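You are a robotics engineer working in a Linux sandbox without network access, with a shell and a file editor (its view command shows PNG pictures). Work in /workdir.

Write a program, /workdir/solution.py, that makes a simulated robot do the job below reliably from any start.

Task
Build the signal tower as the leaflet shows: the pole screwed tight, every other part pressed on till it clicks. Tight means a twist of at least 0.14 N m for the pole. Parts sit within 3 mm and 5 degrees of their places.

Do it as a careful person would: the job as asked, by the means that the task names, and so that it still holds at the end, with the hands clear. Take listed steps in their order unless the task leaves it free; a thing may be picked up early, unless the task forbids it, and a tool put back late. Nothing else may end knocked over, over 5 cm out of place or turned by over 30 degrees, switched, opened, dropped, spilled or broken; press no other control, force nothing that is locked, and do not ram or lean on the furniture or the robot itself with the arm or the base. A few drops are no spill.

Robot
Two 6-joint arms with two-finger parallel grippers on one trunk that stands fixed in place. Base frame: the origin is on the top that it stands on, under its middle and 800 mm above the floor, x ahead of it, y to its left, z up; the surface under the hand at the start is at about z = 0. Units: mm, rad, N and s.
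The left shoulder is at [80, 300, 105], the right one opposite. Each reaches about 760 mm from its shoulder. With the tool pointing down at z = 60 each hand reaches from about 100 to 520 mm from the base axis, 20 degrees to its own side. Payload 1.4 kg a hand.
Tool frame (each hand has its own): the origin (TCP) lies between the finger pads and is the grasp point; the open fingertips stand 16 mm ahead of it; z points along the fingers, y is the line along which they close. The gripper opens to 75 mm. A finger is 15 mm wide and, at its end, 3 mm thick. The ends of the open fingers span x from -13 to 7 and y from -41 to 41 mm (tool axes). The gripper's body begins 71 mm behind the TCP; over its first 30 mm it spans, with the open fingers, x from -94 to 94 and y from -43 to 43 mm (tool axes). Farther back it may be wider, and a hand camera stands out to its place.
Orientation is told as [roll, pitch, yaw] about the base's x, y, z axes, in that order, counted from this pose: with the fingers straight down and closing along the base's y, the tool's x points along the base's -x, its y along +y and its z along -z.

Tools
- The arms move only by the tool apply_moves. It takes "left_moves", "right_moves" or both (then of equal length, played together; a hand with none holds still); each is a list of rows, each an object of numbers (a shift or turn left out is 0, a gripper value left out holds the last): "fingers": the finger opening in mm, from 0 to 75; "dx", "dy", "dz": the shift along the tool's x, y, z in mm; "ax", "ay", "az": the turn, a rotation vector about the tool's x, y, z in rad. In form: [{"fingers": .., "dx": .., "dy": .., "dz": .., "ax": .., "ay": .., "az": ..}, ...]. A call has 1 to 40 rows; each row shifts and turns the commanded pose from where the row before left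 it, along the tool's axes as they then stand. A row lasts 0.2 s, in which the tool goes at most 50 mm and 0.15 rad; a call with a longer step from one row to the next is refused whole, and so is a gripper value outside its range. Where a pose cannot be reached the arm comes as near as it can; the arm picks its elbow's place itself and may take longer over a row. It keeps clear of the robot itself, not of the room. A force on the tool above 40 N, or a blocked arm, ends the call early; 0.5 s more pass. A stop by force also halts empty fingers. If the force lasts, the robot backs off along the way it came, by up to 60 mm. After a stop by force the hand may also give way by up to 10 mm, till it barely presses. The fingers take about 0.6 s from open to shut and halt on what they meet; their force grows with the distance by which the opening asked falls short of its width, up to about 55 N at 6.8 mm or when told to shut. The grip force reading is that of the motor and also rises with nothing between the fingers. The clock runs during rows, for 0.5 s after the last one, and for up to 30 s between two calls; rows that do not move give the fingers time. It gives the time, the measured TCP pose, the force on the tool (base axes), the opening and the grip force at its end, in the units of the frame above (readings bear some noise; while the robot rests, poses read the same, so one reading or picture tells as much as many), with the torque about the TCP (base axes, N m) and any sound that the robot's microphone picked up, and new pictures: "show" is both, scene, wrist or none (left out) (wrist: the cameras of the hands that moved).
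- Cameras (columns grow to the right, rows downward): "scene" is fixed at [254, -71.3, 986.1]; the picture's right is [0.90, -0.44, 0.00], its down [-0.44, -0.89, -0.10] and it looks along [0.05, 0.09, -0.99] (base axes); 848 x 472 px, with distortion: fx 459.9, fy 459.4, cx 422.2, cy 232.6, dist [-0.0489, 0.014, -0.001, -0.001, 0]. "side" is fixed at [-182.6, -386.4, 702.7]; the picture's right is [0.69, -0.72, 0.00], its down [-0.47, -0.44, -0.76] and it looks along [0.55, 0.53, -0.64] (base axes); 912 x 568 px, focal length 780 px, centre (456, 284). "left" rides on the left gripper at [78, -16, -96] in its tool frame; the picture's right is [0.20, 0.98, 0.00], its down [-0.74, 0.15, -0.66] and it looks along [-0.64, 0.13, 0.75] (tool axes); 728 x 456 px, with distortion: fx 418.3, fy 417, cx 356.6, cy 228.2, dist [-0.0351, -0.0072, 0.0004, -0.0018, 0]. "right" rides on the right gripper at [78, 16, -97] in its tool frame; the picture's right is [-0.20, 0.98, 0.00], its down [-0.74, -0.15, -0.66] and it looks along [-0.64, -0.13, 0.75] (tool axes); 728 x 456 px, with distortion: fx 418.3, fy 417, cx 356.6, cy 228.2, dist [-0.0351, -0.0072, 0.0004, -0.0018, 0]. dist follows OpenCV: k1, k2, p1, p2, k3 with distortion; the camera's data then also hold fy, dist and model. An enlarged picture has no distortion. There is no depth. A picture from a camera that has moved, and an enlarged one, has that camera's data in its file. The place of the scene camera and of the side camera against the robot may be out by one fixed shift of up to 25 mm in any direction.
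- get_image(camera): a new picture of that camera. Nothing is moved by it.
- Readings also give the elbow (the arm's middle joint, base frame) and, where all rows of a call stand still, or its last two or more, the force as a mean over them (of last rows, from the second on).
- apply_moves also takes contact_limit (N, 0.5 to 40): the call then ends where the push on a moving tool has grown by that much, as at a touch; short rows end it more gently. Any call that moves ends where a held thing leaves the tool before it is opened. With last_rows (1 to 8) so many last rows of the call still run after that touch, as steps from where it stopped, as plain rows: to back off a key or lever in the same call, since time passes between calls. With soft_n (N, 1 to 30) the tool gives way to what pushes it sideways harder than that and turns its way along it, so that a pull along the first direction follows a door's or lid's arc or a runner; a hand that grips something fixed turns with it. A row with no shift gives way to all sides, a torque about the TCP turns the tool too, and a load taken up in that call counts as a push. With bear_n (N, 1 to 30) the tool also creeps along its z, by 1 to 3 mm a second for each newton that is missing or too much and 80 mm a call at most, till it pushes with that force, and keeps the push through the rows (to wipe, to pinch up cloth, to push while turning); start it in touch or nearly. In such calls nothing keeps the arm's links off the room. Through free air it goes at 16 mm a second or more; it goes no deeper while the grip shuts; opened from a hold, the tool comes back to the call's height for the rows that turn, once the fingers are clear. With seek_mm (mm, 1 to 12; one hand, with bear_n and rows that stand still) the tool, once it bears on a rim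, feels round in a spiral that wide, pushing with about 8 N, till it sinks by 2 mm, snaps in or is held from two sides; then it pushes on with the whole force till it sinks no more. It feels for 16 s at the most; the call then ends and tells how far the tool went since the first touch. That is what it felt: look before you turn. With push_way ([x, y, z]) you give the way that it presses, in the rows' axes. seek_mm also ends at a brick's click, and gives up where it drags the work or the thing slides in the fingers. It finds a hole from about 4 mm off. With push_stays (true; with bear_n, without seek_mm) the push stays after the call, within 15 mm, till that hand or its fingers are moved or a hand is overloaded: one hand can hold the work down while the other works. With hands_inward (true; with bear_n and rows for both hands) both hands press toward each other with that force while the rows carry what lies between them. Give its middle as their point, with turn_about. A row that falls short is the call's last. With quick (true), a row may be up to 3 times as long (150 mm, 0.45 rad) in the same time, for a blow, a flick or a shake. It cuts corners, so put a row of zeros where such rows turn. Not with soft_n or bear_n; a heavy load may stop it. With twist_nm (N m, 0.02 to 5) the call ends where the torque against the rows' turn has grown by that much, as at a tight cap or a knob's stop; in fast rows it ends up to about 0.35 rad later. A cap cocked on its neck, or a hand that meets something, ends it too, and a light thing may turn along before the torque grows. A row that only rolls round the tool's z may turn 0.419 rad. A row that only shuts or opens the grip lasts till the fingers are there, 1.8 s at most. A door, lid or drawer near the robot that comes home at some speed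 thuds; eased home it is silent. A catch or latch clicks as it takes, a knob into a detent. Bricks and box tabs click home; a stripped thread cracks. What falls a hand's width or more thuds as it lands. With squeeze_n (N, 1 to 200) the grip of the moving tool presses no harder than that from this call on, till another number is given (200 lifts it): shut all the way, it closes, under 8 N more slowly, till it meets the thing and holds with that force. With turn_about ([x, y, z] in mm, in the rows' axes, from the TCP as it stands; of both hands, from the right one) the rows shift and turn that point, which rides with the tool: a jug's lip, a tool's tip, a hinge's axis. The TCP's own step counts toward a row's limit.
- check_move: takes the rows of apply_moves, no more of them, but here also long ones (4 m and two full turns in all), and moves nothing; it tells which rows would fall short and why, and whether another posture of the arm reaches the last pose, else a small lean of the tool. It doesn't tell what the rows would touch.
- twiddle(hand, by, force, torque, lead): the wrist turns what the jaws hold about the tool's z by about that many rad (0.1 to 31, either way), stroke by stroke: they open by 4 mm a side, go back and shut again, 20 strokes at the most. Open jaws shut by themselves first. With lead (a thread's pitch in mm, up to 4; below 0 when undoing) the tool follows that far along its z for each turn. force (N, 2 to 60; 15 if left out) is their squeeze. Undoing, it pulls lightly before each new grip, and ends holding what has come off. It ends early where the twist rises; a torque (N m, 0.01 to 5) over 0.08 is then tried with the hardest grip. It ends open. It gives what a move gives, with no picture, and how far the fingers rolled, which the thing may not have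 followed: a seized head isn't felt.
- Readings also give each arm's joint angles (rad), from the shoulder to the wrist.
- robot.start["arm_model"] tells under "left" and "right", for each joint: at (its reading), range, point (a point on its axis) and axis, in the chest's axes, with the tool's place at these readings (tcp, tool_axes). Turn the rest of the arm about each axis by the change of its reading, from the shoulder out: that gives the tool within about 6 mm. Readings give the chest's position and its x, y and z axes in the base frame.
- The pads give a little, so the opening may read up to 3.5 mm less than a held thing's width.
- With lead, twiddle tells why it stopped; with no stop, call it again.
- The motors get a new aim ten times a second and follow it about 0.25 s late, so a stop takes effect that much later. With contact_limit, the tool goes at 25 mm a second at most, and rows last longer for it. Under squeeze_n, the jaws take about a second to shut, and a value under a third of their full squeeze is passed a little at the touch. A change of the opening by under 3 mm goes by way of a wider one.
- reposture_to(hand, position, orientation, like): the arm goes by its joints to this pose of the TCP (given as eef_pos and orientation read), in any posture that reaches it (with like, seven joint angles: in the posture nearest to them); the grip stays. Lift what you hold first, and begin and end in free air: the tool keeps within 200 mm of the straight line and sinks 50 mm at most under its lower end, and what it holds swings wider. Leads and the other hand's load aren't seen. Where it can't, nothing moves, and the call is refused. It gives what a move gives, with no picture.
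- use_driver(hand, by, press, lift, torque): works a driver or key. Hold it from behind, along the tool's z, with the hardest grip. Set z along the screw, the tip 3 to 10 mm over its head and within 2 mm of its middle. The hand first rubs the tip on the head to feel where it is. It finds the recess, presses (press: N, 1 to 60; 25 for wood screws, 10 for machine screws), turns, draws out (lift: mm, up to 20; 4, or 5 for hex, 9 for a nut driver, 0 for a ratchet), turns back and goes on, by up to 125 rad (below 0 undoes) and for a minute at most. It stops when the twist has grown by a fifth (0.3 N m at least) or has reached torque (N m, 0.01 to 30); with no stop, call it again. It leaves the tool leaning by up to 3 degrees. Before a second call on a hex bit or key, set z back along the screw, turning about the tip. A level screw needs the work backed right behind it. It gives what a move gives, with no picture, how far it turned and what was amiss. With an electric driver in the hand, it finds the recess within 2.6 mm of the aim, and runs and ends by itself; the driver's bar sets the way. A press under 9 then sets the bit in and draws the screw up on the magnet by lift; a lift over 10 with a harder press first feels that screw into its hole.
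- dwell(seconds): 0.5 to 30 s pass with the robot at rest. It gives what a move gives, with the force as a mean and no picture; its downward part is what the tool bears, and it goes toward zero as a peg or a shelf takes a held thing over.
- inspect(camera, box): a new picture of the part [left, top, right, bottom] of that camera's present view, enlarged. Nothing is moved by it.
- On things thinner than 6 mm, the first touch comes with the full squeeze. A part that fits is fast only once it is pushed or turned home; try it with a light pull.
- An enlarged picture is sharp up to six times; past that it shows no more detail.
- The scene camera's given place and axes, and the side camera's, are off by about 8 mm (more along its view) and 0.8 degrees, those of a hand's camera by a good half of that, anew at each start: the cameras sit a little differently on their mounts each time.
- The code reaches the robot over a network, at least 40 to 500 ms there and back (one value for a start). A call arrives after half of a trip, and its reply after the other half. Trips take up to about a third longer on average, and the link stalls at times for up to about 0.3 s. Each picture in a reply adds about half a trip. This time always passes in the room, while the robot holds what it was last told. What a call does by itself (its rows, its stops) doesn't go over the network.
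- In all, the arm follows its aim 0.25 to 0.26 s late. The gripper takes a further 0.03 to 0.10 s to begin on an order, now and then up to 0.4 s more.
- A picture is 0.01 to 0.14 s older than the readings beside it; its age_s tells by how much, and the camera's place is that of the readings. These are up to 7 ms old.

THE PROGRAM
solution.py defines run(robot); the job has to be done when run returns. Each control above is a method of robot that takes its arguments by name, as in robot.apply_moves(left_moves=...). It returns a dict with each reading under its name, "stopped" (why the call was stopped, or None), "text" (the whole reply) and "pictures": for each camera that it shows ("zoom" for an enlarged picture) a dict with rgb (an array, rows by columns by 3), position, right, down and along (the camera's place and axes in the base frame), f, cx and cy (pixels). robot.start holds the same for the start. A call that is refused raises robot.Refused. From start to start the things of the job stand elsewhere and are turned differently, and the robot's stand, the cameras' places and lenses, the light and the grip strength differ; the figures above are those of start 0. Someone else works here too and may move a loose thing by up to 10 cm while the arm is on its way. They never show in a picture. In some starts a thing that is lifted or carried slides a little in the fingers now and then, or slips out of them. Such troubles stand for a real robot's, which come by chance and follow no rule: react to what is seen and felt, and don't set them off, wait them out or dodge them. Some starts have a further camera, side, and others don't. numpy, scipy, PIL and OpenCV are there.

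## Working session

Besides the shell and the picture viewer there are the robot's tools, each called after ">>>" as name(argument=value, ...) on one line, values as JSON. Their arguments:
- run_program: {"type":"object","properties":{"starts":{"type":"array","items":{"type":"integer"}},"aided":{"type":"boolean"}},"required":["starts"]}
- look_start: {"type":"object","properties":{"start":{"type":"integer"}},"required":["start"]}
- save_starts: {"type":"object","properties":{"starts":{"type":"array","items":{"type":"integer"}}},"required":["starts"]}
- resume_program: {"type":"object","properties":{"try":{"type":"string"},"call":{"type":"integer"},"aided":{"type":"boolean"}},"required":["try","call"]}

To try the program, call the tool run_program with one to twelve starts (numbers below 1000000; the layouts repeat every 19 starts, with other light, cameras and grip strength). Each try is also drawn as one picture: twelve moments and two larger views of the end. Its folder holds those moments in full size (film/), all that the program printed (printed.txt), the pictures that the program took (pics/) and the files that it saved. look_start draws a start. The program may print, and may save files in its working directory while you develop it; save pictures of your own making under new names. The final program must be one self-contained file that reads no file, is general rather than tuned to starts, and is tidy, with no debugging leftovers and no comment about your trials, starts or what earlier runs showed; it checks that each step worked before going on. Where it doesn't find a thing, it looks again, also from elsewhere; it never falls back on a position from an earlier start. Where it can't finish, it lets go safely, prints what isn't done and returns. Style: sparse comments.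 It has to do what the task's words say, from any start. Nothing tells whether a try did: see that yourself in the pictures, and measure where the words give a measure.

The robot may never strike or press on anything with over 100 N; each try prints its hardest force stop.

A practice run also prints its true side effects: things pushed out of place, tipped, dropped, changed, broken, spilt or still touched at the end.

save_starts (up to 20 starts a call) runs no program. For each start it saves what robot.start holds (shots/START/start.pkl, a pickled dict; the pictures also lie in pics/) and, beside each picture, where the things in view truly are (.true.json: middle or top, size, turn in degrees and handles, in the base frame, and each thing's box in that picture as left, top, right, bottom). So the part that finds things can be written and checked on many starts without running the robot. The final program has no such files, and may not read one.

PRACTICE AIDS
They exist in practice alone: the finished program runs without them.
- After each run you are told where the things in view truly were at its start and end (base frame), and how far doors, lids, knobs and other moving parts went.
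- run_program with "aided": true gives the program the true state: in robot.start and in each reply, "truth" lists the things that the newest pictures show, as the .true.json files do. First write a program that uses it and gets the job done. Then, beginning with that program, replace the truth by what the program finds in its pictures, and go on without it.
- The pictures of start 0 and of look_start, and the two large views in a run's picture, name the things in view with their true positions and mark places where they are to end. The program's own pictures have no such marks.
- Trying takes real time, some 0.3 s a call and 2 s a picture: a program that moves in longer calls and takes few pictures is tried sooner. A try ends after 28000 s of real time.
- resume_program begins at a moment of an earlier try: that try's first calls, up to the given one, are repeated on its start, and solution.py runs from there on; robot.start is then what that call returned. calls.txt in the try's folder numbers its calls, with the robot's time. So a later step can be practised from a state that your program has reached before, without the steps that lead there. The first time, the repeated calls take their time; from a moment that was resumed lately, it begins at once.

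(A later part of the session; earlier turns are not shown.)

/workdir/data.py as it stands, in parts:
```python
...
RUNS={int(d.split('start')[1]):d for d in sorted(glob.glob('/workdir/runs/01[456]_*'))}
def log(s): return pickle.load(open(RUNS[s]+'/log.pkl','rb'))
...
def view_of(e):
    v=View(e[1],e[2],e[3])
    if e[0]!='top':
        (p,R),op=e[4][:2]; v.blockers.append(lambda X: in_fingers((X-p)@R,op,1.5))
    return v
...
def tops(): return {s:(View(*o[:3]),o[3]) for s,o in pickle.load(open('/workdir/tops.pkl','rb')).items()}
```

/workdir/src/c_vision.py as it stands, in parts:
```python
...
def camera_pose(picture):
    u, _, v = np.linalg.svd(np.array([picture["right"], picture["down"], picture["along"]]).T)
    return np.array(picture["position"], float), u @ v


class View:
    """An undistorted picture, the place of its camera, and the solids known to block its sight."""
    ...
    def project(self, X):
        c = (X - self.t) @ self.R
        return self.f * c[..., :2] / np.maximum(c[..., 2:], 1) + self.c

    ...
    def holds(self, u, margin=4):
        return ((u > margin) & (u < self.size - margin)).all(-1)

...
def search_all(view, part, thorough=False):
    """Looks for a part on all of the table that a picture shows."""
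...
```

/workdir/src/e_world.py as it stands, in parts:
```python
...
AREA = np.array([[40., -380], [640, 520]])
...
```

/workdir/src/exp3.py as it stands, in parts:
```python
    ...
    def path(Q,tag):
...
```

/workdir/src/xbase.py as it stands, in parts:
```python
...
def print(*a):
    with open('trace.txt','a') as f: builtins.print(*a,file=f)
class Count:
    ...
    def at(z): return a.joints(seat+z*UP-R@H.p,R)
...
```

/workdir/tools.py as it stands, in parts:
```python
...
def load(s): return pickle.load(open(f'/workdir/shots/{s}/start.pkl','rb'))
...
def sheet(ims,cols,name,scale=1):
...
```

```bash
cd /workdir && cat an22.py data.py lib.py tools.py mk.sh; cat src/xbase.py src/x9.py
```

```text
from data import *
import time,sys
from multiprocessing import Pool
TP=tops()
def one(s):
    v,T=TP[s]; t=time.process_time(); F=search_all(v,BASE); sh=np.array(T['tower foot']['centre'])-F[0][1].at(17); line=f'{s:2d} shift {sh[:2].round()}'
    for p in [BASE]+STACK:
        F=search_all(v,p); c=np.array(T[tname(p)]['centre']); d=[np.linalg.norm((P.at(p.shape.height/2)+sh-c)[:2]) for _,P in F]
        good=[f[0] for f,x in zip(F,d) if x<20]; bad=[f[0] for f,x,in zip(F,d) if x>=20 and f[1].p[0]+sh[0]<560]
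        line+=f' |{100*max(good,default=-.99):3.0f}{"!" if max(bad,default=-1)>max(good,default=-1) else " "}{100*max(bad,default=-.99):3.0f}'
    return line+f' {time.process_time()-t:.1f}s'
print([p.name for p in [BASE]+STACK])
with Pool(2) as P:
    for l in P.imap(one,sorted(TP)): print(l)
from lib import *
RUNS={int(d.split('start')[1]):d for d in sorted(glob.glob('/workdir/runs/01[456]_*'))}
def log(s): return pickle.load(open(RUNS[s]+'/log.pkl','rb'))
SH={'pole':POLE,'terminal unit':TERMINAL,'top cover':COVER,'tower foot':FOOT}
for c in ('green','yellow','red'): SH[c+' lens']=LENS; SH[c+' plug-in lamp']=LAMP
def view_of(e):
    v=View(e[1],e[2],e[3])
    if e[0]!='top':
        (p,R),op=e[4][:2]; v.blockers.append(lambda X: in_fingers((X-p)@R,op,1.5))
    return v
def tname(p): return {'foot':'tower foot'}.get(p.name,p.name.replace(' lamp',' plug-in lamp'))
def tops(): return {s:(View(*o[:3]),o[3]) for s,o in pickle.load(open('/workdir/tops.pkl','rb')).items()}
import glob
for f in sorted(glob.glob('/workdir/src/[a-w]_*.py')): exec(compile(open(f).read(),f,'exec'),globals())
from tools import *
np.set_printoptions(precision=2,suppress=True,linewidth=170)
def draw(view,shape,pose,im=None,col=(0,255,255),z=1,step=None):
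    im=cv2.resize(view.rgb,None,fx=z,fy=z,interpolation=cv2.INTER_CUBIC) if im is None else im
    X,T=view.outline(shape,pose,step or max(.5,5/view.scale(pose.p)/z)); X=X[view.sees(X)]
    for u in view.project(X):
        x,y=np.round((u+.5)*z-.5).astype(int); im[max(y,0):y+2,max(x,0):x+2]=col
    return im
import pickle, json, numpy as np, cv2
def load(s): return pickle.load(open(f'/workdir/shots/{s}/start.pkl','rb'))
def truth(s):
    out={}
    import glob
    for f in glob.glob(f'/workdir/shots/{s}/pics/*.true.json'):
        for t in json.load(open(f))['things']: out.setdefault(t['name'],t)
    return out
def sheet(ims,cols,name,scale=1):
    h=max(i.shape[0] for i in ims); w=max(i.shape[1] for i in ims)
    rows=(len(ims)+cols-1)//cols
    S=np.zeros((rows*h,cols*w,3),np.uint8)
    for k,i in enumerate(ims):
        S[k//cols*h:k//cols*h+i.shape[0],k%cols*w:k%cols*w+i.shape[1]]=i
    if scale!=1: S=cv2.resize(S,None,fx=scale,fy=scale,interpolation=cv2.INTER_AREA if scale<1 else cv2.INTER_CUBIC)
    cv2.imwrite(name,S[...,::-1])
#!/bin/bash
# mk.sh extra files...
cd /workdir; cat src/[a-w]_*.py "$@" > solution.py; python3 -m py_compile solution.py

import pickle,os
np.set_printoptions(precision=2,suppress=True,linewidth=160)
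def ori(az,lean,roll=0): return about(2,np.radians(az))@about(1,-np.radians(lean))@DOWN@about(2,np.radians(roll))
LOG=[]
import builtins
def print(*a):
    with open('trace.txt','a') as f: builtins.print(*a,file=f)
class Count:
    def __init__(s,robot,n=0): s.r=robot; s.n=n; s.start=robot.start; s.Refused=robot.Refused
    def __getattr__(s,k):
        def f(**kw):
            s.n+=1; return getattr(s.r,k)(**kw)
        return f
def save(tag,robot,arms,**kw):
    st=[{k:v for k,v in a.__dict__.items() if k not in('robot','chain')}|dict(base=a.chain.base) for a in arms]
    kw={k:(('P',v.p,v.axis) if isinstance(v,Pose) else v) for k,v in kw.items()}
    pickle.dump((robot.n,st,kw),open(f'state_{tag}.pkl','wb')); print('CHECKPOINT',tag,robot.n)
def restore(robot,path):
    n,st,kw=pickle.load(open(path,'rb')); robot=Count(robot,n); arms=[]
    for d in st:
        a=Arm.__new__(Arm); a.chain=Chain(d.pop('base')); a.__dict__.update(d); a.robot=robot; arms.append(a)
    return robot,arms,{k:(Pose(*v[1:]) if isinstance(v,tuple) and isinstance(v[0],str) and v[0]=='P' else v) for k,v in kw.items()}
def extra(r): return [l for l in r['text'].split('\n') if not l.startswith(('left_','right_','time_s','chest','left joints','right joints','truth'))]
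def note(a,tag):
    r=a.reply; h=a.name; p,R=a.pose()
    print(tag,r['time_s'],'p',p,'z',np.degrees(R[:2,2]).round(1),'dq',np.round(1000*(a.aim-a.read)).astype(int),'F',r[h+'_wrist_force'],r[h+'_moment'],'open',r[h+'_opening'],r[h+'_gripper_force'],r['stopped'] or '',extra(r) or '')
def keep(tag,v,*more):
    LOG.append((tag,dict(rgb=v.rgb,f=v.f[0],fy=v.f[1],cx=v.c[0],cy=v.c[1]),v.t,v.R,more)); pickle.dump(LOG,open('log.pkl','wb'))
def true(robot,name,cam='side'):
    r=robot.get_image(camera=cam); t=[t for t in r['truth'] if t['name']==name]
    return [(t['centre'],t['tilt'],t['yaw']) for t in t]
def calib(robot,arms,foot):
    sight=[]; tips={}
    for a in arms:
        d=foot-a.chain.base; az0=np.degrees(np.arctan2(d[1],d[0])); home=a.q.copy(); tp=[]
        for az,lean,roll,dist,x,y in [(0,15,0,270,0,-.26),(0,15,0,260,.55,-.26),(0,15,0,260,-.55,-.26),(0,12,75,260,0,-.26),(0,35,0,330,0,-.26),(0,25,0,400,0,0),(0,12,-75,260,0,-.26),(20,5,0,220,0,-.26)]:
            R=ori(az0+az,lean,roll); C=R@a.mount[1]; t=foot+10*UP-dist*C@unit(np.array([x,y,1])); p=t-R@a.mount[0]; p[2]=max(p[2],105)
            q=a.joints(p,R)
            if not a.room(q)>.05: print('skip',az,lean,roll,q); continue
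            a.go([q],settle=True); v=a.look()
            pose,sc=refind(v,FOOT,Pose(foot,UP),50,(-14,-7,0,7,14),reach=4)
            vv=View(dict(rgb=v.rgb,f=v.f[0],fy=v.f[1],cx=v.c[0],cy=v.c[1]),*a.mount); tip,s2=find_tips(vv,75.)
            print('cal',a.name,pose.p-foot,np.degrees(pose.axis[:2]),sc,tip,s2); keep('cal',v,a.pose(),a.opening,v.read)
            if sc>.6: sight.append((a,v.read,pose.within(v.t,v.R)))
            if s2>.7: tp.append((tip-a.mount[0])@a.mount[1])
        tips[a.name]=[np.median(tp,0)]*3
        a.go([home])
    f=calibrate(arms,sight,tips,foot)
    for a in arms: print(a.name,np.degrees(a.offsets),a.mount_error[:3],np.degrees(a.mount_error[3:]),a.zoom)
    for a,read,seen in sight:
        P=Pose(seen.p*[1,1,a.zoom],seen.axis).out_of(*a.camera(read+a.offsets)); print('  res',P.p-f,np.degrees(P.axis[:2]))
    print('foot',f,foot); return f
def azof(a,p): return np.degrees(np.arctan2(*(p-a.chain.base)[1::-1]))
def pick(a,shape,guess,h,lean,tag,opening=None,roll=0,z=8):
    R=ori(azof(a,guess.p),lean,roll); g=np.array([0,0,z])
    p=guess.at(h)-R@g; p0=a.pose()[0]; a.go([a.joints(np.array([p0[0],p0[1],max(p0[2],150)]),ori(azof(a,p0),40)),a.joints(np.array([p[0],p[1],max(p0[2],150)]),ori(azof(a,guess.p),40,roll)),a.joints(p-55*R[:,2],R)],settle=True,fingers=75)
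    v=a.look(guess.at(shape.height/2),55); pose,sc=refind(v,shape,guess,15,(-6,0,6),tilt_spread=1.); keep(tag,v,a.pose(),a.opening,pose.p,pose.axis); print(tag,'found',pose.p,pose.p-guess.p,pose.tilt,sc)
    pose=Pose(pose.p+(v.t-pose.p)*(guess.p[2]-pose.p[2])/(v.t[2]-pose.p[2])*.5,UP)
    p=pose.at(h)-R@g; a.go(a.line(p-25*R[:,2],R),fingers=opening or min(75,2*shape.radius+22)); a.go(a.line(p,R),settle=True); note(a,'at grasp'); print(' want',p)
    a.fingers(0,squeeze_n=200); a.fingers(0); note(a,'shut'); held=pose.within(*a.pose())
    a.go(a.line(p+40*UP,R)); 
    v=a.look(held.out_of(*a.pose()).at(shape.height/2),45); P,sc=fit(v,shape,held.out_of(*a.pose()),spread=(3,3,3),tilt_spread=4); H=P.within(*a.pose()); keep(tag+'held',v,a.pose(),a.opening,P.p,P.axis)
    print('held',held.p,held.axis,'->',H.p,H.axis,sc); return H
K=np.array([80,80,80,10,10,10.])
def loaded(a,q,point,F,M=(0,0,0)):
    J=a.chain.jacobian(q,point); return q+(J[:3].T@F/1000+J[3:].T@np.array(M,float))/K
def wrench(a,point):
    J=a.chain.jacobian(a.q,point); J[:3]/=1000; return np.linalg.solve(J.T,K*(a.aim-a.read))
def yaws(robot):
    r=robot.get_image(camera='scene'); return [(t['name'],t['centre'],t['yaw'],t['tilt']) for t in r['truth'] if t['name'] in('pole','tower foot')]
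def put(a,shape,H,seat,below,belowpose,lean,tag,entry=13,forces=(2,4,6,8,10,12,15,18,22),off=(0,0,0)):
    # tool turned so that the part is upright
    R=ori(azof(a,seat),lean); R=upright(R@H.axis)@R
    def at(z): return a.joints(seat+z*UP-R@H.p,R)
    p0=a.pose()[0]; hi=max(seat[2]+70,130)
    a.go([a.joints(np.array([p0[0],p0[1],hi]),ori(azof(a,p0),max(lean,40))),a.joints(np.array([seat[0],seat[1],hi]),ori(azof(a,seat),max(lean,40))),at(entry+12)],settle=True); note(a,'over'); print('  room',a.room(a.q))
    v=a.look(seat+10*UP,55); keep(tag+'over',v,a.pose(),a.opening)
    P,sc=fit(v,shape,H.out_of(*a.pose()),spread=(3,3,3),tilt_spread=4); print('  held',P.within(*a.pose()).p-H.p,P.tilt,sc)
    v.blockers.append(solid(shape,P)); B,sc=fit(v,below,belowpose,spread=(3,3,1),tilt_spread=.5); print('  below',B.p-belowpose.p,sc)
    seat=seat+(B.p-belowpose.p)*[1,1,0]*(sc>.6)+off
    def where(t): note(a,t); P=H.out_of(*a.pose()); print('      bottom',P.p-seat,np.degrees(P.axis[:2]))
    a.go([at(entry+3)],settle=True); where('hover')
    for z in np.arange(entry-2,-1,-4): a.go([at(z)]); where(f'z{z}')
    for F in forces:
        q=at(0); a.go([loaded(a,q,seat,-F*UP)],step=12); where(f'F{F}')
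        if 'snap' in a.heard or 'click' in a.heard: break
    a.go([at(0)],step=12); where('eased')
    a.go([loaded(a,at(0),seat,3*UP)],step=12); where('pull')
    a.go([at(0)],step=12)
    a.fingers(min(75,2*shape.radius+20)); p,R=a.pose(); a.go(a.line(p-45*R[:,2]+25*UP,R),settle=True); keep(tag+'done',a.look(seat+10*UP,60),a.pose(),a.opening)
    print(tag,true(a.robot,tag))
def base(T,name,shape): return Pose(np.array(T[name]['centre'])-shape.height/2*UP,UP)
import time
RAW=[]
SHAPES={'pole':POLE,'terminal unit':TERMINAL,'top cover':COVER,'tower foot':FOOT}
for c in ('green','yellow','red'): SHAPES[c+' lens']=LENS; SHAPES[c+' plug-in lamp']=LAMP
def top_view(robot,scale=1.25):
    plain=robot.get_image(camera='scene')['pictures']['scene']; RAW.append(plain); t,R=camera_pose(plain)
    whole=View(plain,t,R)
    x,y=np.meshgrid(*(np.arange(b,a,-1/scale) for a,b in AREA.T),indexing='ij'); X=np.dstack([x,y,0*x])
    u=whole.project(X); inside=whole.holds(u,0); low,high=u[inside].min(0)-8,u[inside].max(0)+8
    low,high=np.maximum(low,0),np.minimum(high,whole.size)
    size=whole.size*whole.scale(X[inside].mean(0))/scale; count=np.ceil((high-low)/size-.15).astype(int); step=(high-low)/count
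    rgb=np.zeros(X.shape,np.uint8); depth=np.full(X.shape[:2],1.)
    for i,j in zip(*grid(range(count[0]),range(count[1]))):
        box=np.r_[np.maximum(low+step*[i,j]-8,0),np.minimum(low+step*[i+1,j+1]+8,whole.size)].round()
        pic=robot.inspect(camera='scene',box=box.tolist())['pictures']['zoom']; tile=View(pic,*camera_pose(pic)); RAW.append(pic)
        u=tile.project(X); d=np.minimum(u,tile.size-1-u).min(-1); m=d>depth
        rgb[m]=cv2.remap(tile.rgb,u.astype(np.float32),None,cv2.INTER_LINEAR)[m]; depth[m]=d[m]
    c=(AREA[1]-t[:2])[::-1]*scale
    return View(dict(rgb=rgb,f=scale*t[2],cx=c[0],cy=c[1]),t,np.array([[0.,-1,0],[-1,0,0],[0,0,-1]]))
def park(world,a):
    goal=np.array([a.side*1.55,-.25,1.75,.9,0,0]); a.go(route(world,a,goal,75.),fingers=75); note(a,'parked')
def run(robot):
    t0=time.process_time()
    T={t['name']:t for t in robot.start['truth']}
    arms=[Arm(robot,h) for h in ('left','right')]; world=World(arms); world.leaflet=(np.array([475.,40,0]),0.)
    for a in arms: park(world,a)
    v=top_view(robot); pickle.dump(RAW,open('raw.pkl','wb')); r=robot.get_image(camera='scene'); T.update({t['name']:t for t in r['truth']}); keep('top',v,T)
    for n,s in SHAPES.items():
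        if n in T: world.things[n]=(s,Pose(np.array(T[n]['centre'])-s.height/2*UP,UP))
        else: print('no truth',n)
    foot=world.things['tower foot'][1].p; sight=[]; tips={}
    for a in arms:
        Q,S=viewpoints(world,a,foot+10*UP,(230,290,370),'tower foot'); chosen=[]; far=np.full(len(Q),9.); tp=[]
        feat=Q*[3,2,2,1.5,1.3,.7]; ok=S[:,2]<-.45; Q,feat=Q[ok],feat[ok]; far=np.linalg.norm(feat-feat.mean(0),axis=1); far=-far
        for k in range(7):
            i=far.argmax(); chosen.append(Q[i]); d=np.linalg.norm(feat-feat[i],axis=1); far=d if k==0 else np.minimum(far,d)
        while chosen:
            q=chosen.pop(int(np.argmin([abs(c-a.q).max() for c in chosen])))
            stop=a.go(route(world,a,q,75.)); note(a,'cal'); v=a.look(); print('   q',q)
            pose,sc=refind(v,FOOT,Pose(foot,UP),50,(-14,-7,0,7,14),reach=4)
            tip,s2=find_tips(View(dict(rgb=v.rgb,f=v.f[0],fy=v.f[1],cx=v.c[0],cy=v.c[1]),*a.mount),75.)
            print('   ',pose.p-foot,np.degrees(pose.axis[:2]),round(sc,2),tip,round(s2,2)); keep('cal',v,a.pose(),a.opening,v.read,a.name,a.mount)
            if sc>.6: sight.append((a,v.read,pose.within(v.t,v.R)))
            if s2>.7: tp.append((tip-a.mount[0])@a.mount[1])
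        tips[a.name]=[np.median(tp,0)]*3 if tp else []
        f=calibrate([a],sight,tips,foot); print(a.name,np.degrees(a.offsets),a.mount_error[:3],np.degrees(a.mount_error[3:]),a.zoom,f-foot)
        for b,read,seen in sight:
            if b is a: P=Pose(seen.p*[1,1,a.zoom],seen.axis).out_of(*a.camera(read+a.offsets)); print('  res',P.p-f,np.degrees(P.axis[:2]))
        a.offsets[0]+=bearing(foot-a.chain.base)-bearing(f-a.chain.base)
        for n,(s,pose) in world.things.items():
            if n=='tower foot' or ('lens' in n)!=(a.side<0): continue
            c=pose.at(s.height/2); Q,S=viewpoints(world,a,c,(200,240,290),n); first=None
            if not len(Q): print('no view',n); continue
            for want in (62,30):
                cost=abs(np.degrees(np.arcsin(-S[:,2]))-want)/10+abs(Q-a.q).max(1)+np.linalg.norm(a.pose(Q)[0]-c,axis=1)/60+.5*abs(Q[:,4:]).sum(1)
                i=cost.argmin(); stop=a.go(route(world,a,Q[i],75.)); note(a,n); keep(n,a.look(c,60),a.pose(),a.opening,a.name,a.q)
        park(world,a)
    print('cpu',time.process_time()-t0)
```

View /workdir/start0/pics/000_scene.png

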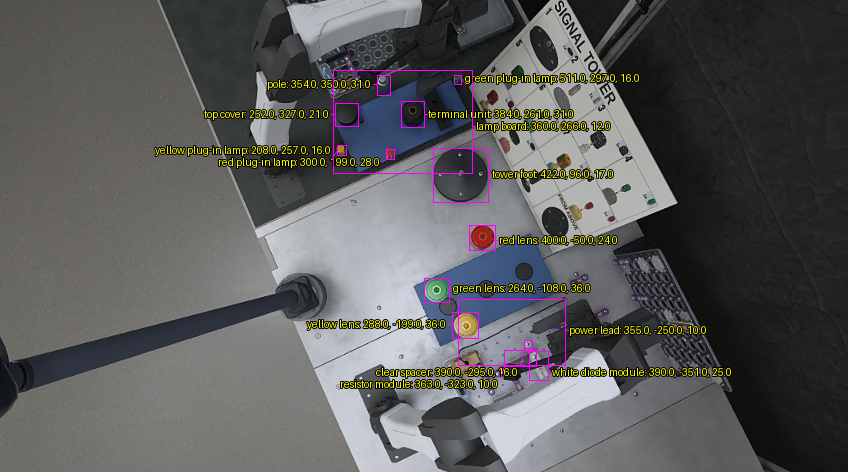

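```bash
cd /workdir && export OMP_NUM_THREADS=1 OPENBLAS_NUM_THREADS=1 && cat > an23.py <<'EOF'
from data import *
import sys
TP=tops()
ims=[]
for s in map(int,sys.argv[1:]):
    v,T=TP[s]; im=v.rgb[:, :900].copy(); cv2.putText(im,str(s),(5,25),0,.9,(255,0,255),2); ims.append(im)
sheet(ims,2,'v/tops.png')
for s in sorted(TP):
    v,T=TP[s]
    print(s,' | '.join(f"{n.split()[0][:3]}{n.split()[-1][:4]} {np.array(T[n]['centre']).astype(int).tolist()} {T[n]['tilt']:.0f}" for n in ('pole','terminal unit','top cover')))
EOF
python3 an23.py 4 10 15 16
```

```text
0 polpole [354, 350, 31] 0 | terunit [384, 261, 31] 0 | topcove [252, 327, 21] 0
1 polpole [295, 275, 43] 0 | terunit [314, 136, 26] 19 | topcove [233, 150, 17] 20
2 polpole [231, 327, 43] 0 | terunit [281, 208, 31] 0 | topcove [329, 307, 21] 0
3 polpole [429, 153, 43] 0 | terunit [298, 219, 31] 0 | topcove [325, 135, 21] 0
4 polpole [471, 196, 13] 90 | terunit [229, 377, 31] 0 | topcove [270, 286, 21] 0
5 polpole [483, 278, 43] 0 | terunit [387, 299, 31] 0 | topcove [208, 284, 18] 24
6 polpole [403, 172, 43] 0 | terunit [278, 161, 31] 0 | topcove [193, 195, 21] 0
7 polpole [478, 306, 43] 0 | terunit [484, 178, 26] 19 | topcove [213, 214, 17] 21
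8 polpole [316, 296, 43] 0 | terunit [233, 328, 28] 27 | topcove [386, 264, 21] 0
9 polpole [171, 171, 13] 90 | terunit [373, 166, 31] 0 | topcove [267, 253, 22] 3
10 polpole [176, 204, 12] 90 | terunit [372, 246, 31] 0 | topcove [296, 324, 21] 0
11 polpole [222, 282, 43] 0 | terunit [303, 292, 31] 0 | topcove [333, 182, 21] 0
12 polpole [398, 370, 43] 0 | terunit [334, 276, 31] 0 | topcove [231, 384, 17] 21
13 polpole [273, 250, 43] 0 | terunit [384, 213, 31] 0 | topcove [233, 193, 17] 20
14 polpole [350, 284, 43] 0 | terunit [324, 179, 31] 0 | topcove [206, 172, 21] 0
15 polpole [303, 303, 13] 89 | terunit [353, 148, 31] 0 | topcove [243, 157, 21] 0
16 polpole [139, 283, 12] 90 | terunit [274, 297, 31] 0 | topcove [210, 224, 21] 0
17 polpole [320, 262, 43] 0 | terunit [238, 286, 28] 27 | topcove [307, 197, 21] 0
18 polpole [398, 388, 31] 0 | terunit [380, 252, 31] 0 | topcove [275, 335, 22] 3
```

View /workdir/v/tops.png

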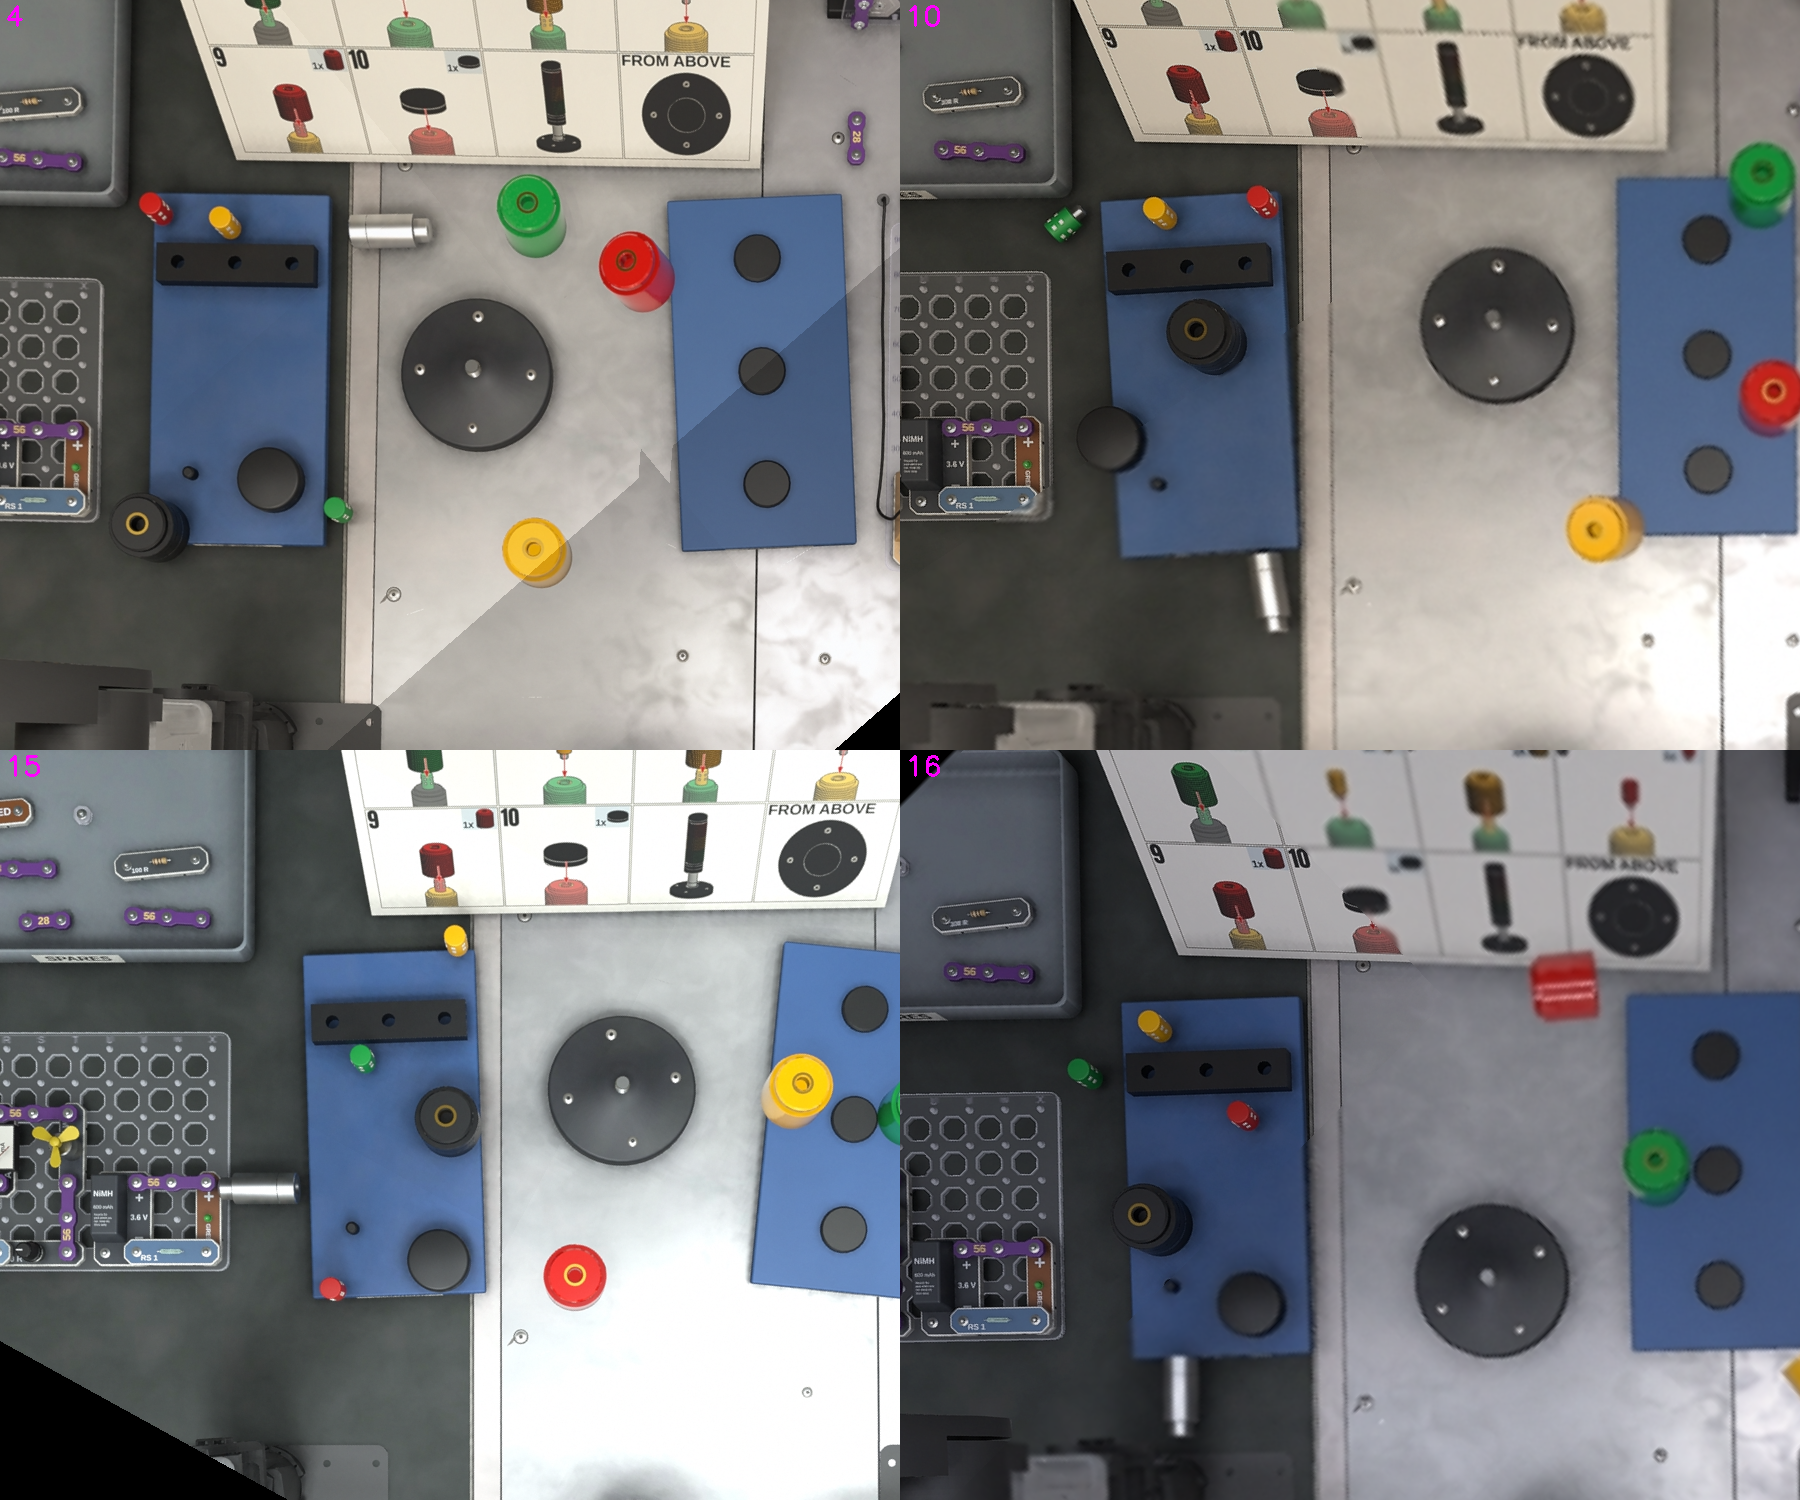

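```bash
cd /workdir && export OMP_NUM_THREADS=1 OPENBLAS_NUM_THREADS=1 && cat > an24.py <<'EOF'
from data import *
import os
TP=tops()
if not os.path.exists('shifts.pkl'):
    SHF={}
    for s,(v,T) in TP.items():
        F=search_all(v,BASE); SHF[s]=np.array(T['tower foot']['centre'])-F[0][1].at(17)
    pickle.dump(SHF,open('shifts.pkl','wb'))
SHF=pickle.load(open('shifts.pkl','rb'))
ims=[]
for n in ('pole','terminal unit','top cover'):
  for s in sorted(TP):
    v,T=TP[s]; u=v.project(np.array(T[n]['centre'])-SHF[s]*[1,1,0])
    im=cv2.warpAffine(v.rgb,np.c_[np.eye(2)*1.3,90-1.3*u],(180,180),flags=cv2.INTER_CUBIC); cv2.putText(im,str(s),(3,15),0,.5,(255,0,255),1); ims.append(im)
  ims.append(0*im)
sheet(ims,10,'v/crops.png')
EOF
python3 an24.py
```

```text
(no output)
```

View /workdir/v/crops.png

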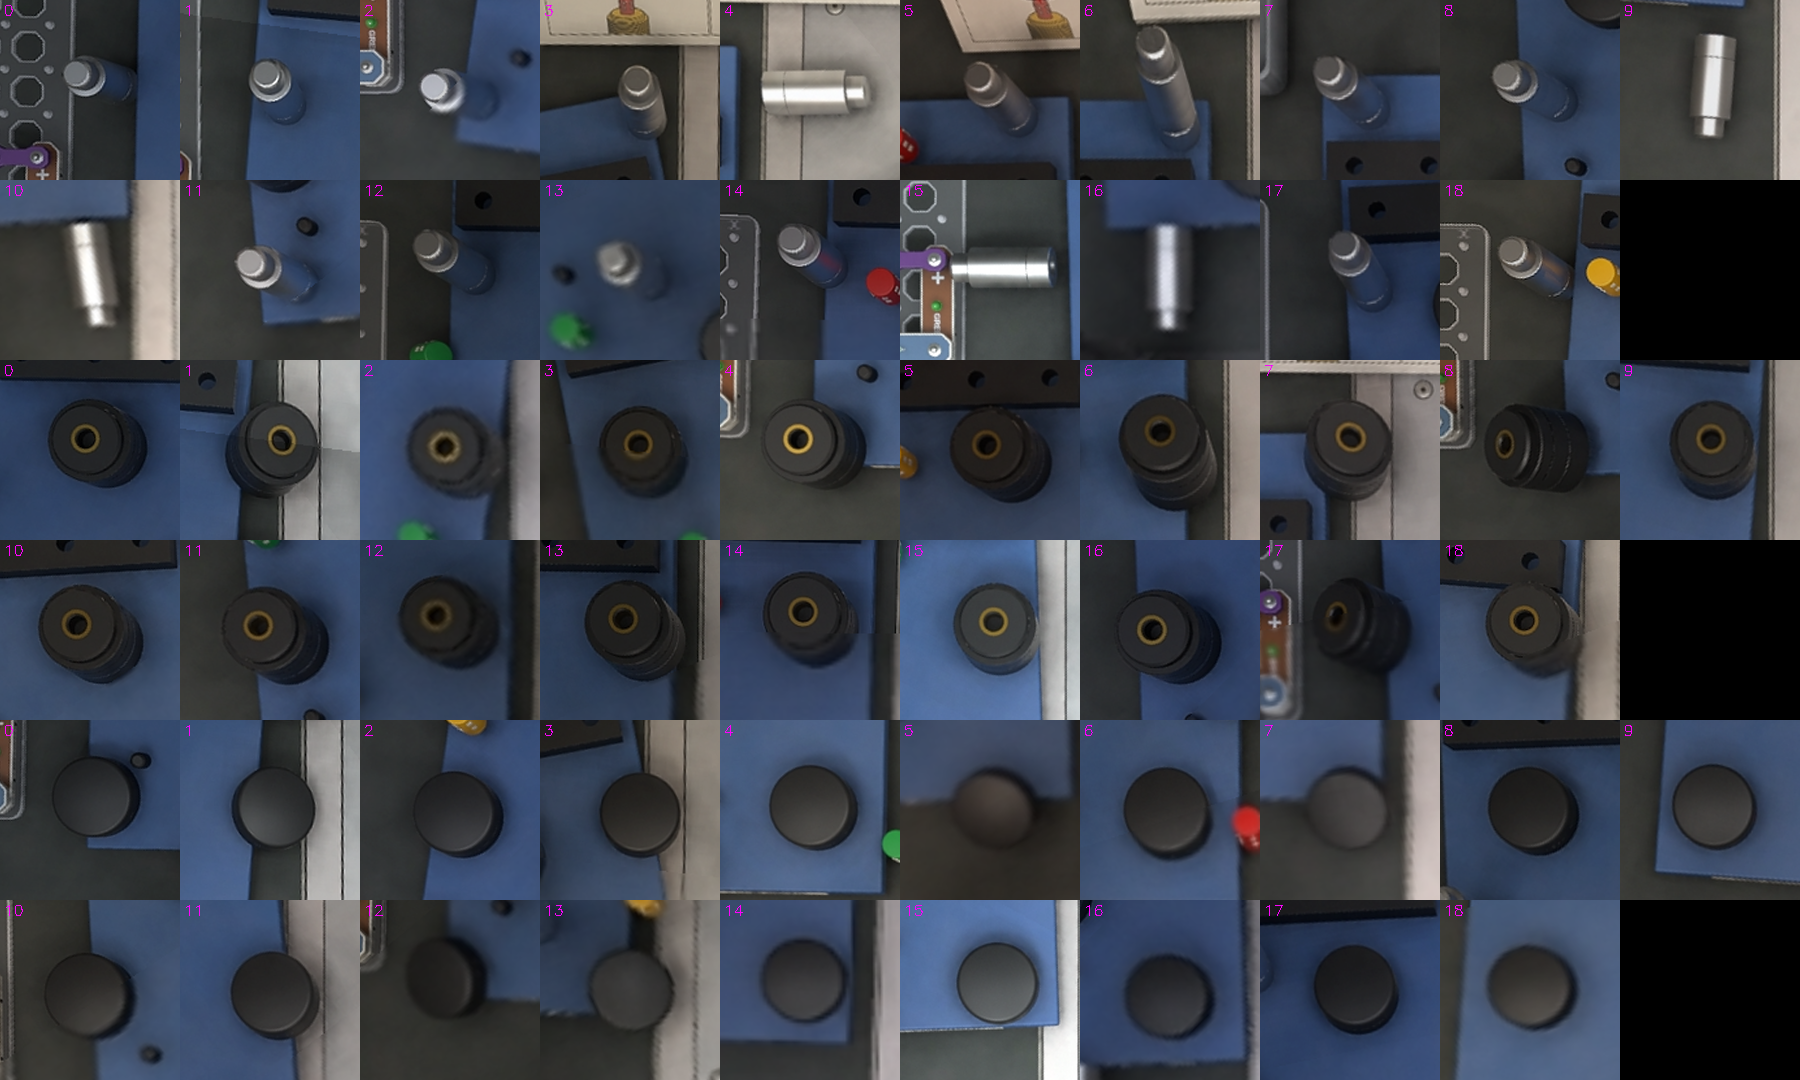

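```bash
cd /workdir && export OMP_NUM_THREADS=1 OPENBLAS_NUM_THREADS=1 && cat > an25.py <<'EOF'
from data import *
import os
for s in sorted(RUNS):
    f=RUNS[s]+'/raw.pkl'
    if not os.path.exists(f): continue
    R=pickle.load(open(f,'rb')); p=R[0]
    def sharp(r):
        g=cv2.GaussianBlur(r.astype(np.float32).mean(2),(0,0),.5); a=np.abs(cv2.Laplacian(g,-1)); b=np.abs(cv2.Laplacian(cv2.GaussianBlur(g,(0,0),2),-1))
        return np.percentile(a,99.5)/np.percentile(b,99.5)
    print(s,p['rgb'].shape,round(p['f']),f"{sharp(p['rgb']):.1f}",[(t['rgb'].shape[:2],round(t['f']/p['f'],2),round(float(sharp(t['rgb'])),1)) for t in R[1:]])
EOF
python3 an25.py
```

```text
0 (472, 848, 3) 460 11.7 [((475, 848), 2.81, 18.9), ((475, 848), 2.73, 17.7), ((475, 848), 2.75, 14.7), ((475, 848), 2.79, 13.4), ((475, 848), 2.72, 17.3), ((475, 848), 2.74, 16.3)]
2 (472, 848, 3) 478 9.9 [((475, 848), 2.79, 15.8), ((475, 848), 2.71, 17.2), ((475, 848), 2.78, 12.9), ((475, 848), 2.76, 13.8), ((475, 848), 2.69, 14.7), ((475, 848), 2.76, 13.6)]
3 (472, 848, 3) 527 9.0 [((475, 848), 2.24, 12.0), ((475, 848), 2.24, 12.1), ((475, 848), 2.24, 12.3), ((475, 848), 2.24, 11.8)]
5 (472, 848, 3) 425 7.0 [((475, 848), 2.98, 10.4), ((475, 848), 3.05, 10.9), ((475, 848), 3.0, 10.2), ((475, 848), 2.98, 8.5), ((475, 848), 3.05, 9.4), ((475, 848), 3.0, 9.7)]
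6 (472, 848, 3) 413 8.7 [((475, 848), 2.06, 11.7), ((475, 848), 2.11, 13.4), ((475, 848), 2.04, 11.7), ((475, 848), 2.08, 9.9)]
7 (472, 848, 3) 465 8.0 [((475, 848), 2.41, 11.5), ((475, 848), 2.41, 12.2), ((475, 848), 2.42, 10.7), ((475, 848), 2.42, 10.9)]
8 (472, 848, 3) 614 11.1 [((475, 848), 1.92, 17.1), ((475, 848), 1.92, 16.8), ((475, 848), 1.9, 15.0), ((475, 848), 1.89, 15.1)]
10 (472, 848, 3) 497 11.7 [((475, 848), 2.75, 18.4), ((475, 848), 2.78, 19.2), ((475, 848), 2.86, 15.3), ((475, 848), 2.75, 16.7), ((475, 848), 2.78, 15.7), ((475, 848), 2.86, 14.2)]
11 (472, 848, 3) 614 9.4 [((475, 848), 1.94, 13.1), ((475, 848), 1.99, 14.5), ((475, 848), 1.93, 12.1), ((475, 848), 1.97, 12.4)]
12 (472, 848, 3) 541 9.5 [((475, 848), 2.67, 13.8), ((475, 848), 2.69, 14.8), ((475, 848), 2.67, 11.7), ((475, 848), 2.64, 11.1), ((475, 848), 2.66, 13.1), ((475, 848), 2.64, 11.8)]
13 (472, 848, 3) 443 11.1 [((475, 848), 3.08, 17.9), ((475, 848), 3.13, 16.7), ((475, 848), 3.08, 16.1), ((475, 848), 3.09, 18.3), ((475, 848), 3.14, 16.1), ((475, 848), 3.09, 14.5)]
14 (472, 848, 3) 435 12.0 [((475, 848), 2.99, 16.9), ((475, 848), 3.01, 16.7), ((475, 848), 3.01, 16.3), ((475, 848), 3.03, 14.7)]
16 (472, 848, 3) 438 10.2 [((475, 848), 3.02, 17.2), ((475, 848), 2.94, 17.2), ((475, 848), 2.87, 14.2), ((475, 848), 2.98, 14.9), ((475, 848), 2.91, 16.3), ((475, 848), 2.84, 15.0)]
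17 (472, 848, 3) 614 8.0 [((475, 848), 2.09, 10.1), ((475, 848), 2.15, 10.5), ((475, 848), 2.09, 10.1), ((475, 848), 2.15, 9.9)]
18 (472, 848, 3) 474 11.9 [((475, 848), 2.98, 18.3), ((475, 848), 3.03, 16.6), ((475, 848), 2.98, 15.1), ((475, 848), 2.98, 16.9), ((475, 848), 3.04, 15.4), ((475, 848), 2.98, 14.5)]
```

```bash
cd /workdir && export OMP_NUM_THREADS=1 OPENBLAS_NUM_THREADS=1 && grep -l "tops.pkl" *.py; cat an21.py | head -30; for f in an19.py an20.py; do echo == $f; head -30 $f; done
```

```text
an21.py
data.py
from data import *
import os
class Fake:
    def __init__(s,raw): s.raw=raw
    def get_image(s,camera): return {'pictures':{camera:s.raw[0]}}
    def inspect(s,camera,box):
        w=View(s.raw[0],*camera_pose(s.raw[0])); d=unit(w.ray(np.array(box).reshape(2,2).mean(0)))
        return {'pictures':{'zoom':max(s.raw[1:],key=lambda p:d@camera_pose(p)[1][:,2])}}
out={}
for s,d in RUNS.items():
    e=log(s)[0]; v=top_view(Fake(pickle.load(open(d+'/raw.pkl','rb')))) if os.path.exists(d+'/raw.pkl') else view_of(e)
    out[s]=(dict(rgb=v.rgb,f=v.f[0],cx=v.c[0],cy=v.c[1]),v.t,v.R,e[4][0])
pickle.dump(out,open('tops.pkl','wb'))
sheet([out[s][0]['rgb'] for s in (0,2,3,5,6,7,8,10,11,12,13,14,16,17,18)],3,'v/a.png',.55)
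== an19.py
from data import *
import sys,subprocess
D=pickle.load(open('cal0.pkl','rb')); V=[]
for s in sorted(RUNS):
    if s!=14: V+=[view_of(e) for e in log(s) if e[0]=='cal']
class S2(Shape):
    hem=-1
    def edges(s,eye,step):
        X,T=Shape.edges(s,eye,step); k=X[:,2]>s.hem; return X[k],T[k]
O=[(0, 0), (60, 0), (60, 14), (59.4, 15.4), (58, 16), (5.5, 22), (5.5, 33), (4.8, 34), (0, 34)]
for name,circ,hem in (('crease+bottom',[(60,14.2,0,80)],-1),('crease',[(60,14.2,0,80)],1),('crease2',[(59.6,15,0,80)],1)):
    sh=S2(O,[(4.8, 34, 40, 90), (5.3, 22, 0, 80)]+circ); sh.hem=hem; out=[]
    for o,v in zip(D,V):
        P,sc=fit(v,sh,Pose(o[4],o[5]).out_of(v.t,v.R),reach=2.); w=P.within(v.t,v.R); out.append(o[:4]+(w.p,w.axis,o[6])+o[7:])
    pickle.dump(out,open('cal.pkl','wb')); print('=====',name,flush=True)
    subprocess.run(['python3','-c','from an14 import *\nfor f in ([],[9,18,19],[0,1,2,3,4,5,6,7],[8,9,18,19]): solve(f)'])
== an20.py
import re,os
import an14
from an14 import *
DQ={}
for s,d in RUNS.items():
    f=d+'/trace.txt' if os.path.exists(d+'/trace.txt') else d+'/printed.txt'
    DQ[s]=[np.array(re.search(r'dq \[(.*?)\]',l).group(1).split(),float) for l in open(f) if l.startswith('cal ')]
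A=pickle.load(open('cal.pkl','rb')); cnt={}; dq=[]
for o in A:
    i=cnt.get(o[0],0); cnt[o[0]]=i+1
    if o[6]>.8: dq.append(DQ[o[0]][i])
dq=np.array(dq); free=[9,18]
x,a,b,P=solve(free)
# regress residuals on joint-space features
J=np.array([ch.jacobian(q,ch.pose(q)[0]*0+f-bs) for q,f,bs in zip(Q+P[gi,:6],FT,base)])[:,:5]; W=np.array([1/.8]*3+[200.]*2); r=np.c_[a,b]*W; J=J*W[:,None]
lv=np.c_[np.zeros(N),np.array(levers(Q,np.array([-25,0,-95.]))).T]
for name,f in (('sign dq',np.tanh(dq/4)),('dq',dq/10),('sign grav',np.tanh(lv/5)),('q',Q),('sin2q',np.sin(2*Q)),('cos2q',np.cos(2*Q))):
    f=f-np.array([f[gi==g].mean(0) for g in gi]); M=(J*f[:,None,:]).reshape(-1,6); c,*_=np.linalg.lstsq(M,-r.ravel(),rcond=None)
    print(name,1000*c,round((r**2).sum()),round(((r.ravel()+M@c)**2).sum()))
ray=np.array([unit(FT[i]-base[i]-ch.pose(Q[i])[0]-ch.pose(Q[i])[1]@MT[i]) for i in range(N)]); al=(a*ray).sum(1); print('along',al.std(),'across',np.sqrt(((a**2).sum(1)-al**2).mean()/2))
```

```bash
cd /workdir && export OMP_NUM_THREADS=1 OPENBLAS_NUM_THREADS=1 && cat > an21.py <<'EOF'
from data import *
import os
def mosaic(raw,scale=1.25):
    plain=raw[0]; whole = View(plain, *camera_pose(plain))
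    x, y = np.meshgrid(*(np.arange(high, low, -1 / scale) for low, high in AREA.T), indexing="ij")
    X = np.dstack([x, y, 0 * x]); u = whole.project(X); shown = whole.holds(u, 1)
    coarse = cv2.remap(whole.rgb, u.astype(np.float32), None, cv2.INTER_LINEAR)
    total, weight = coarse * 1e-3, np.full(x.shape + (1,), 1e-3)
    for picture in raw[1:]:
        tile = View(picture, *camera_pose(picture)); u = tile.project(X)
        depth = np.clip(np.minimum(u, tile.size - 1 - u).min(-1) - 2, 0, 40) * shown
        if depth.any():
            fine = cv2.remap(tile.rgb, u.astype(np.float32), None, cv2.INTER_LINEAR)
            gain = np.median((coarse[depth > 0] + 1.) / (fine[depth > 0] + 1.), 0)
            total, weight = total + fine * gain * depth[..., None] ** 2, weight + depth[..., None] ** 2
    cy, cx = (AREA[1] - whole.t[:2]) * scale
    picture = dict(rgb=np.clip(total / weight, 0, 255).astype(np.uint8), f=scale * whole.t[2], cx=cx, cy=cy)
    return View(picture, whole.t, np.array([[0., -1, 0], [-1, 0, 0], [0, 0, -1]]))
out={}
for s,d in RUNS.items():
    e=log(s)[0]; v=mosaic(pickle.load(open(d+'/raw.pkl','rb'))) if os.path.exists(d+'/raw.pkl') else view_of(e)
    out[s]=(dict(rgb=v.rgb,f=v.f[0],cx=v.c[0],cy=v.c[1]),v.t,v.R,e[4][0])
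pickle.dump(out,open('tops.pkl','wb'))
EOF
python3 an21.py; sed -i "s/for n in ('pole','terminal unit','top cover')/for n in [c+' plug-in lamp' for c in ('green','yellow','red')]/; s/1\.3/2./g" an24.py; python3 an24.py
```

```text
(no output)
```

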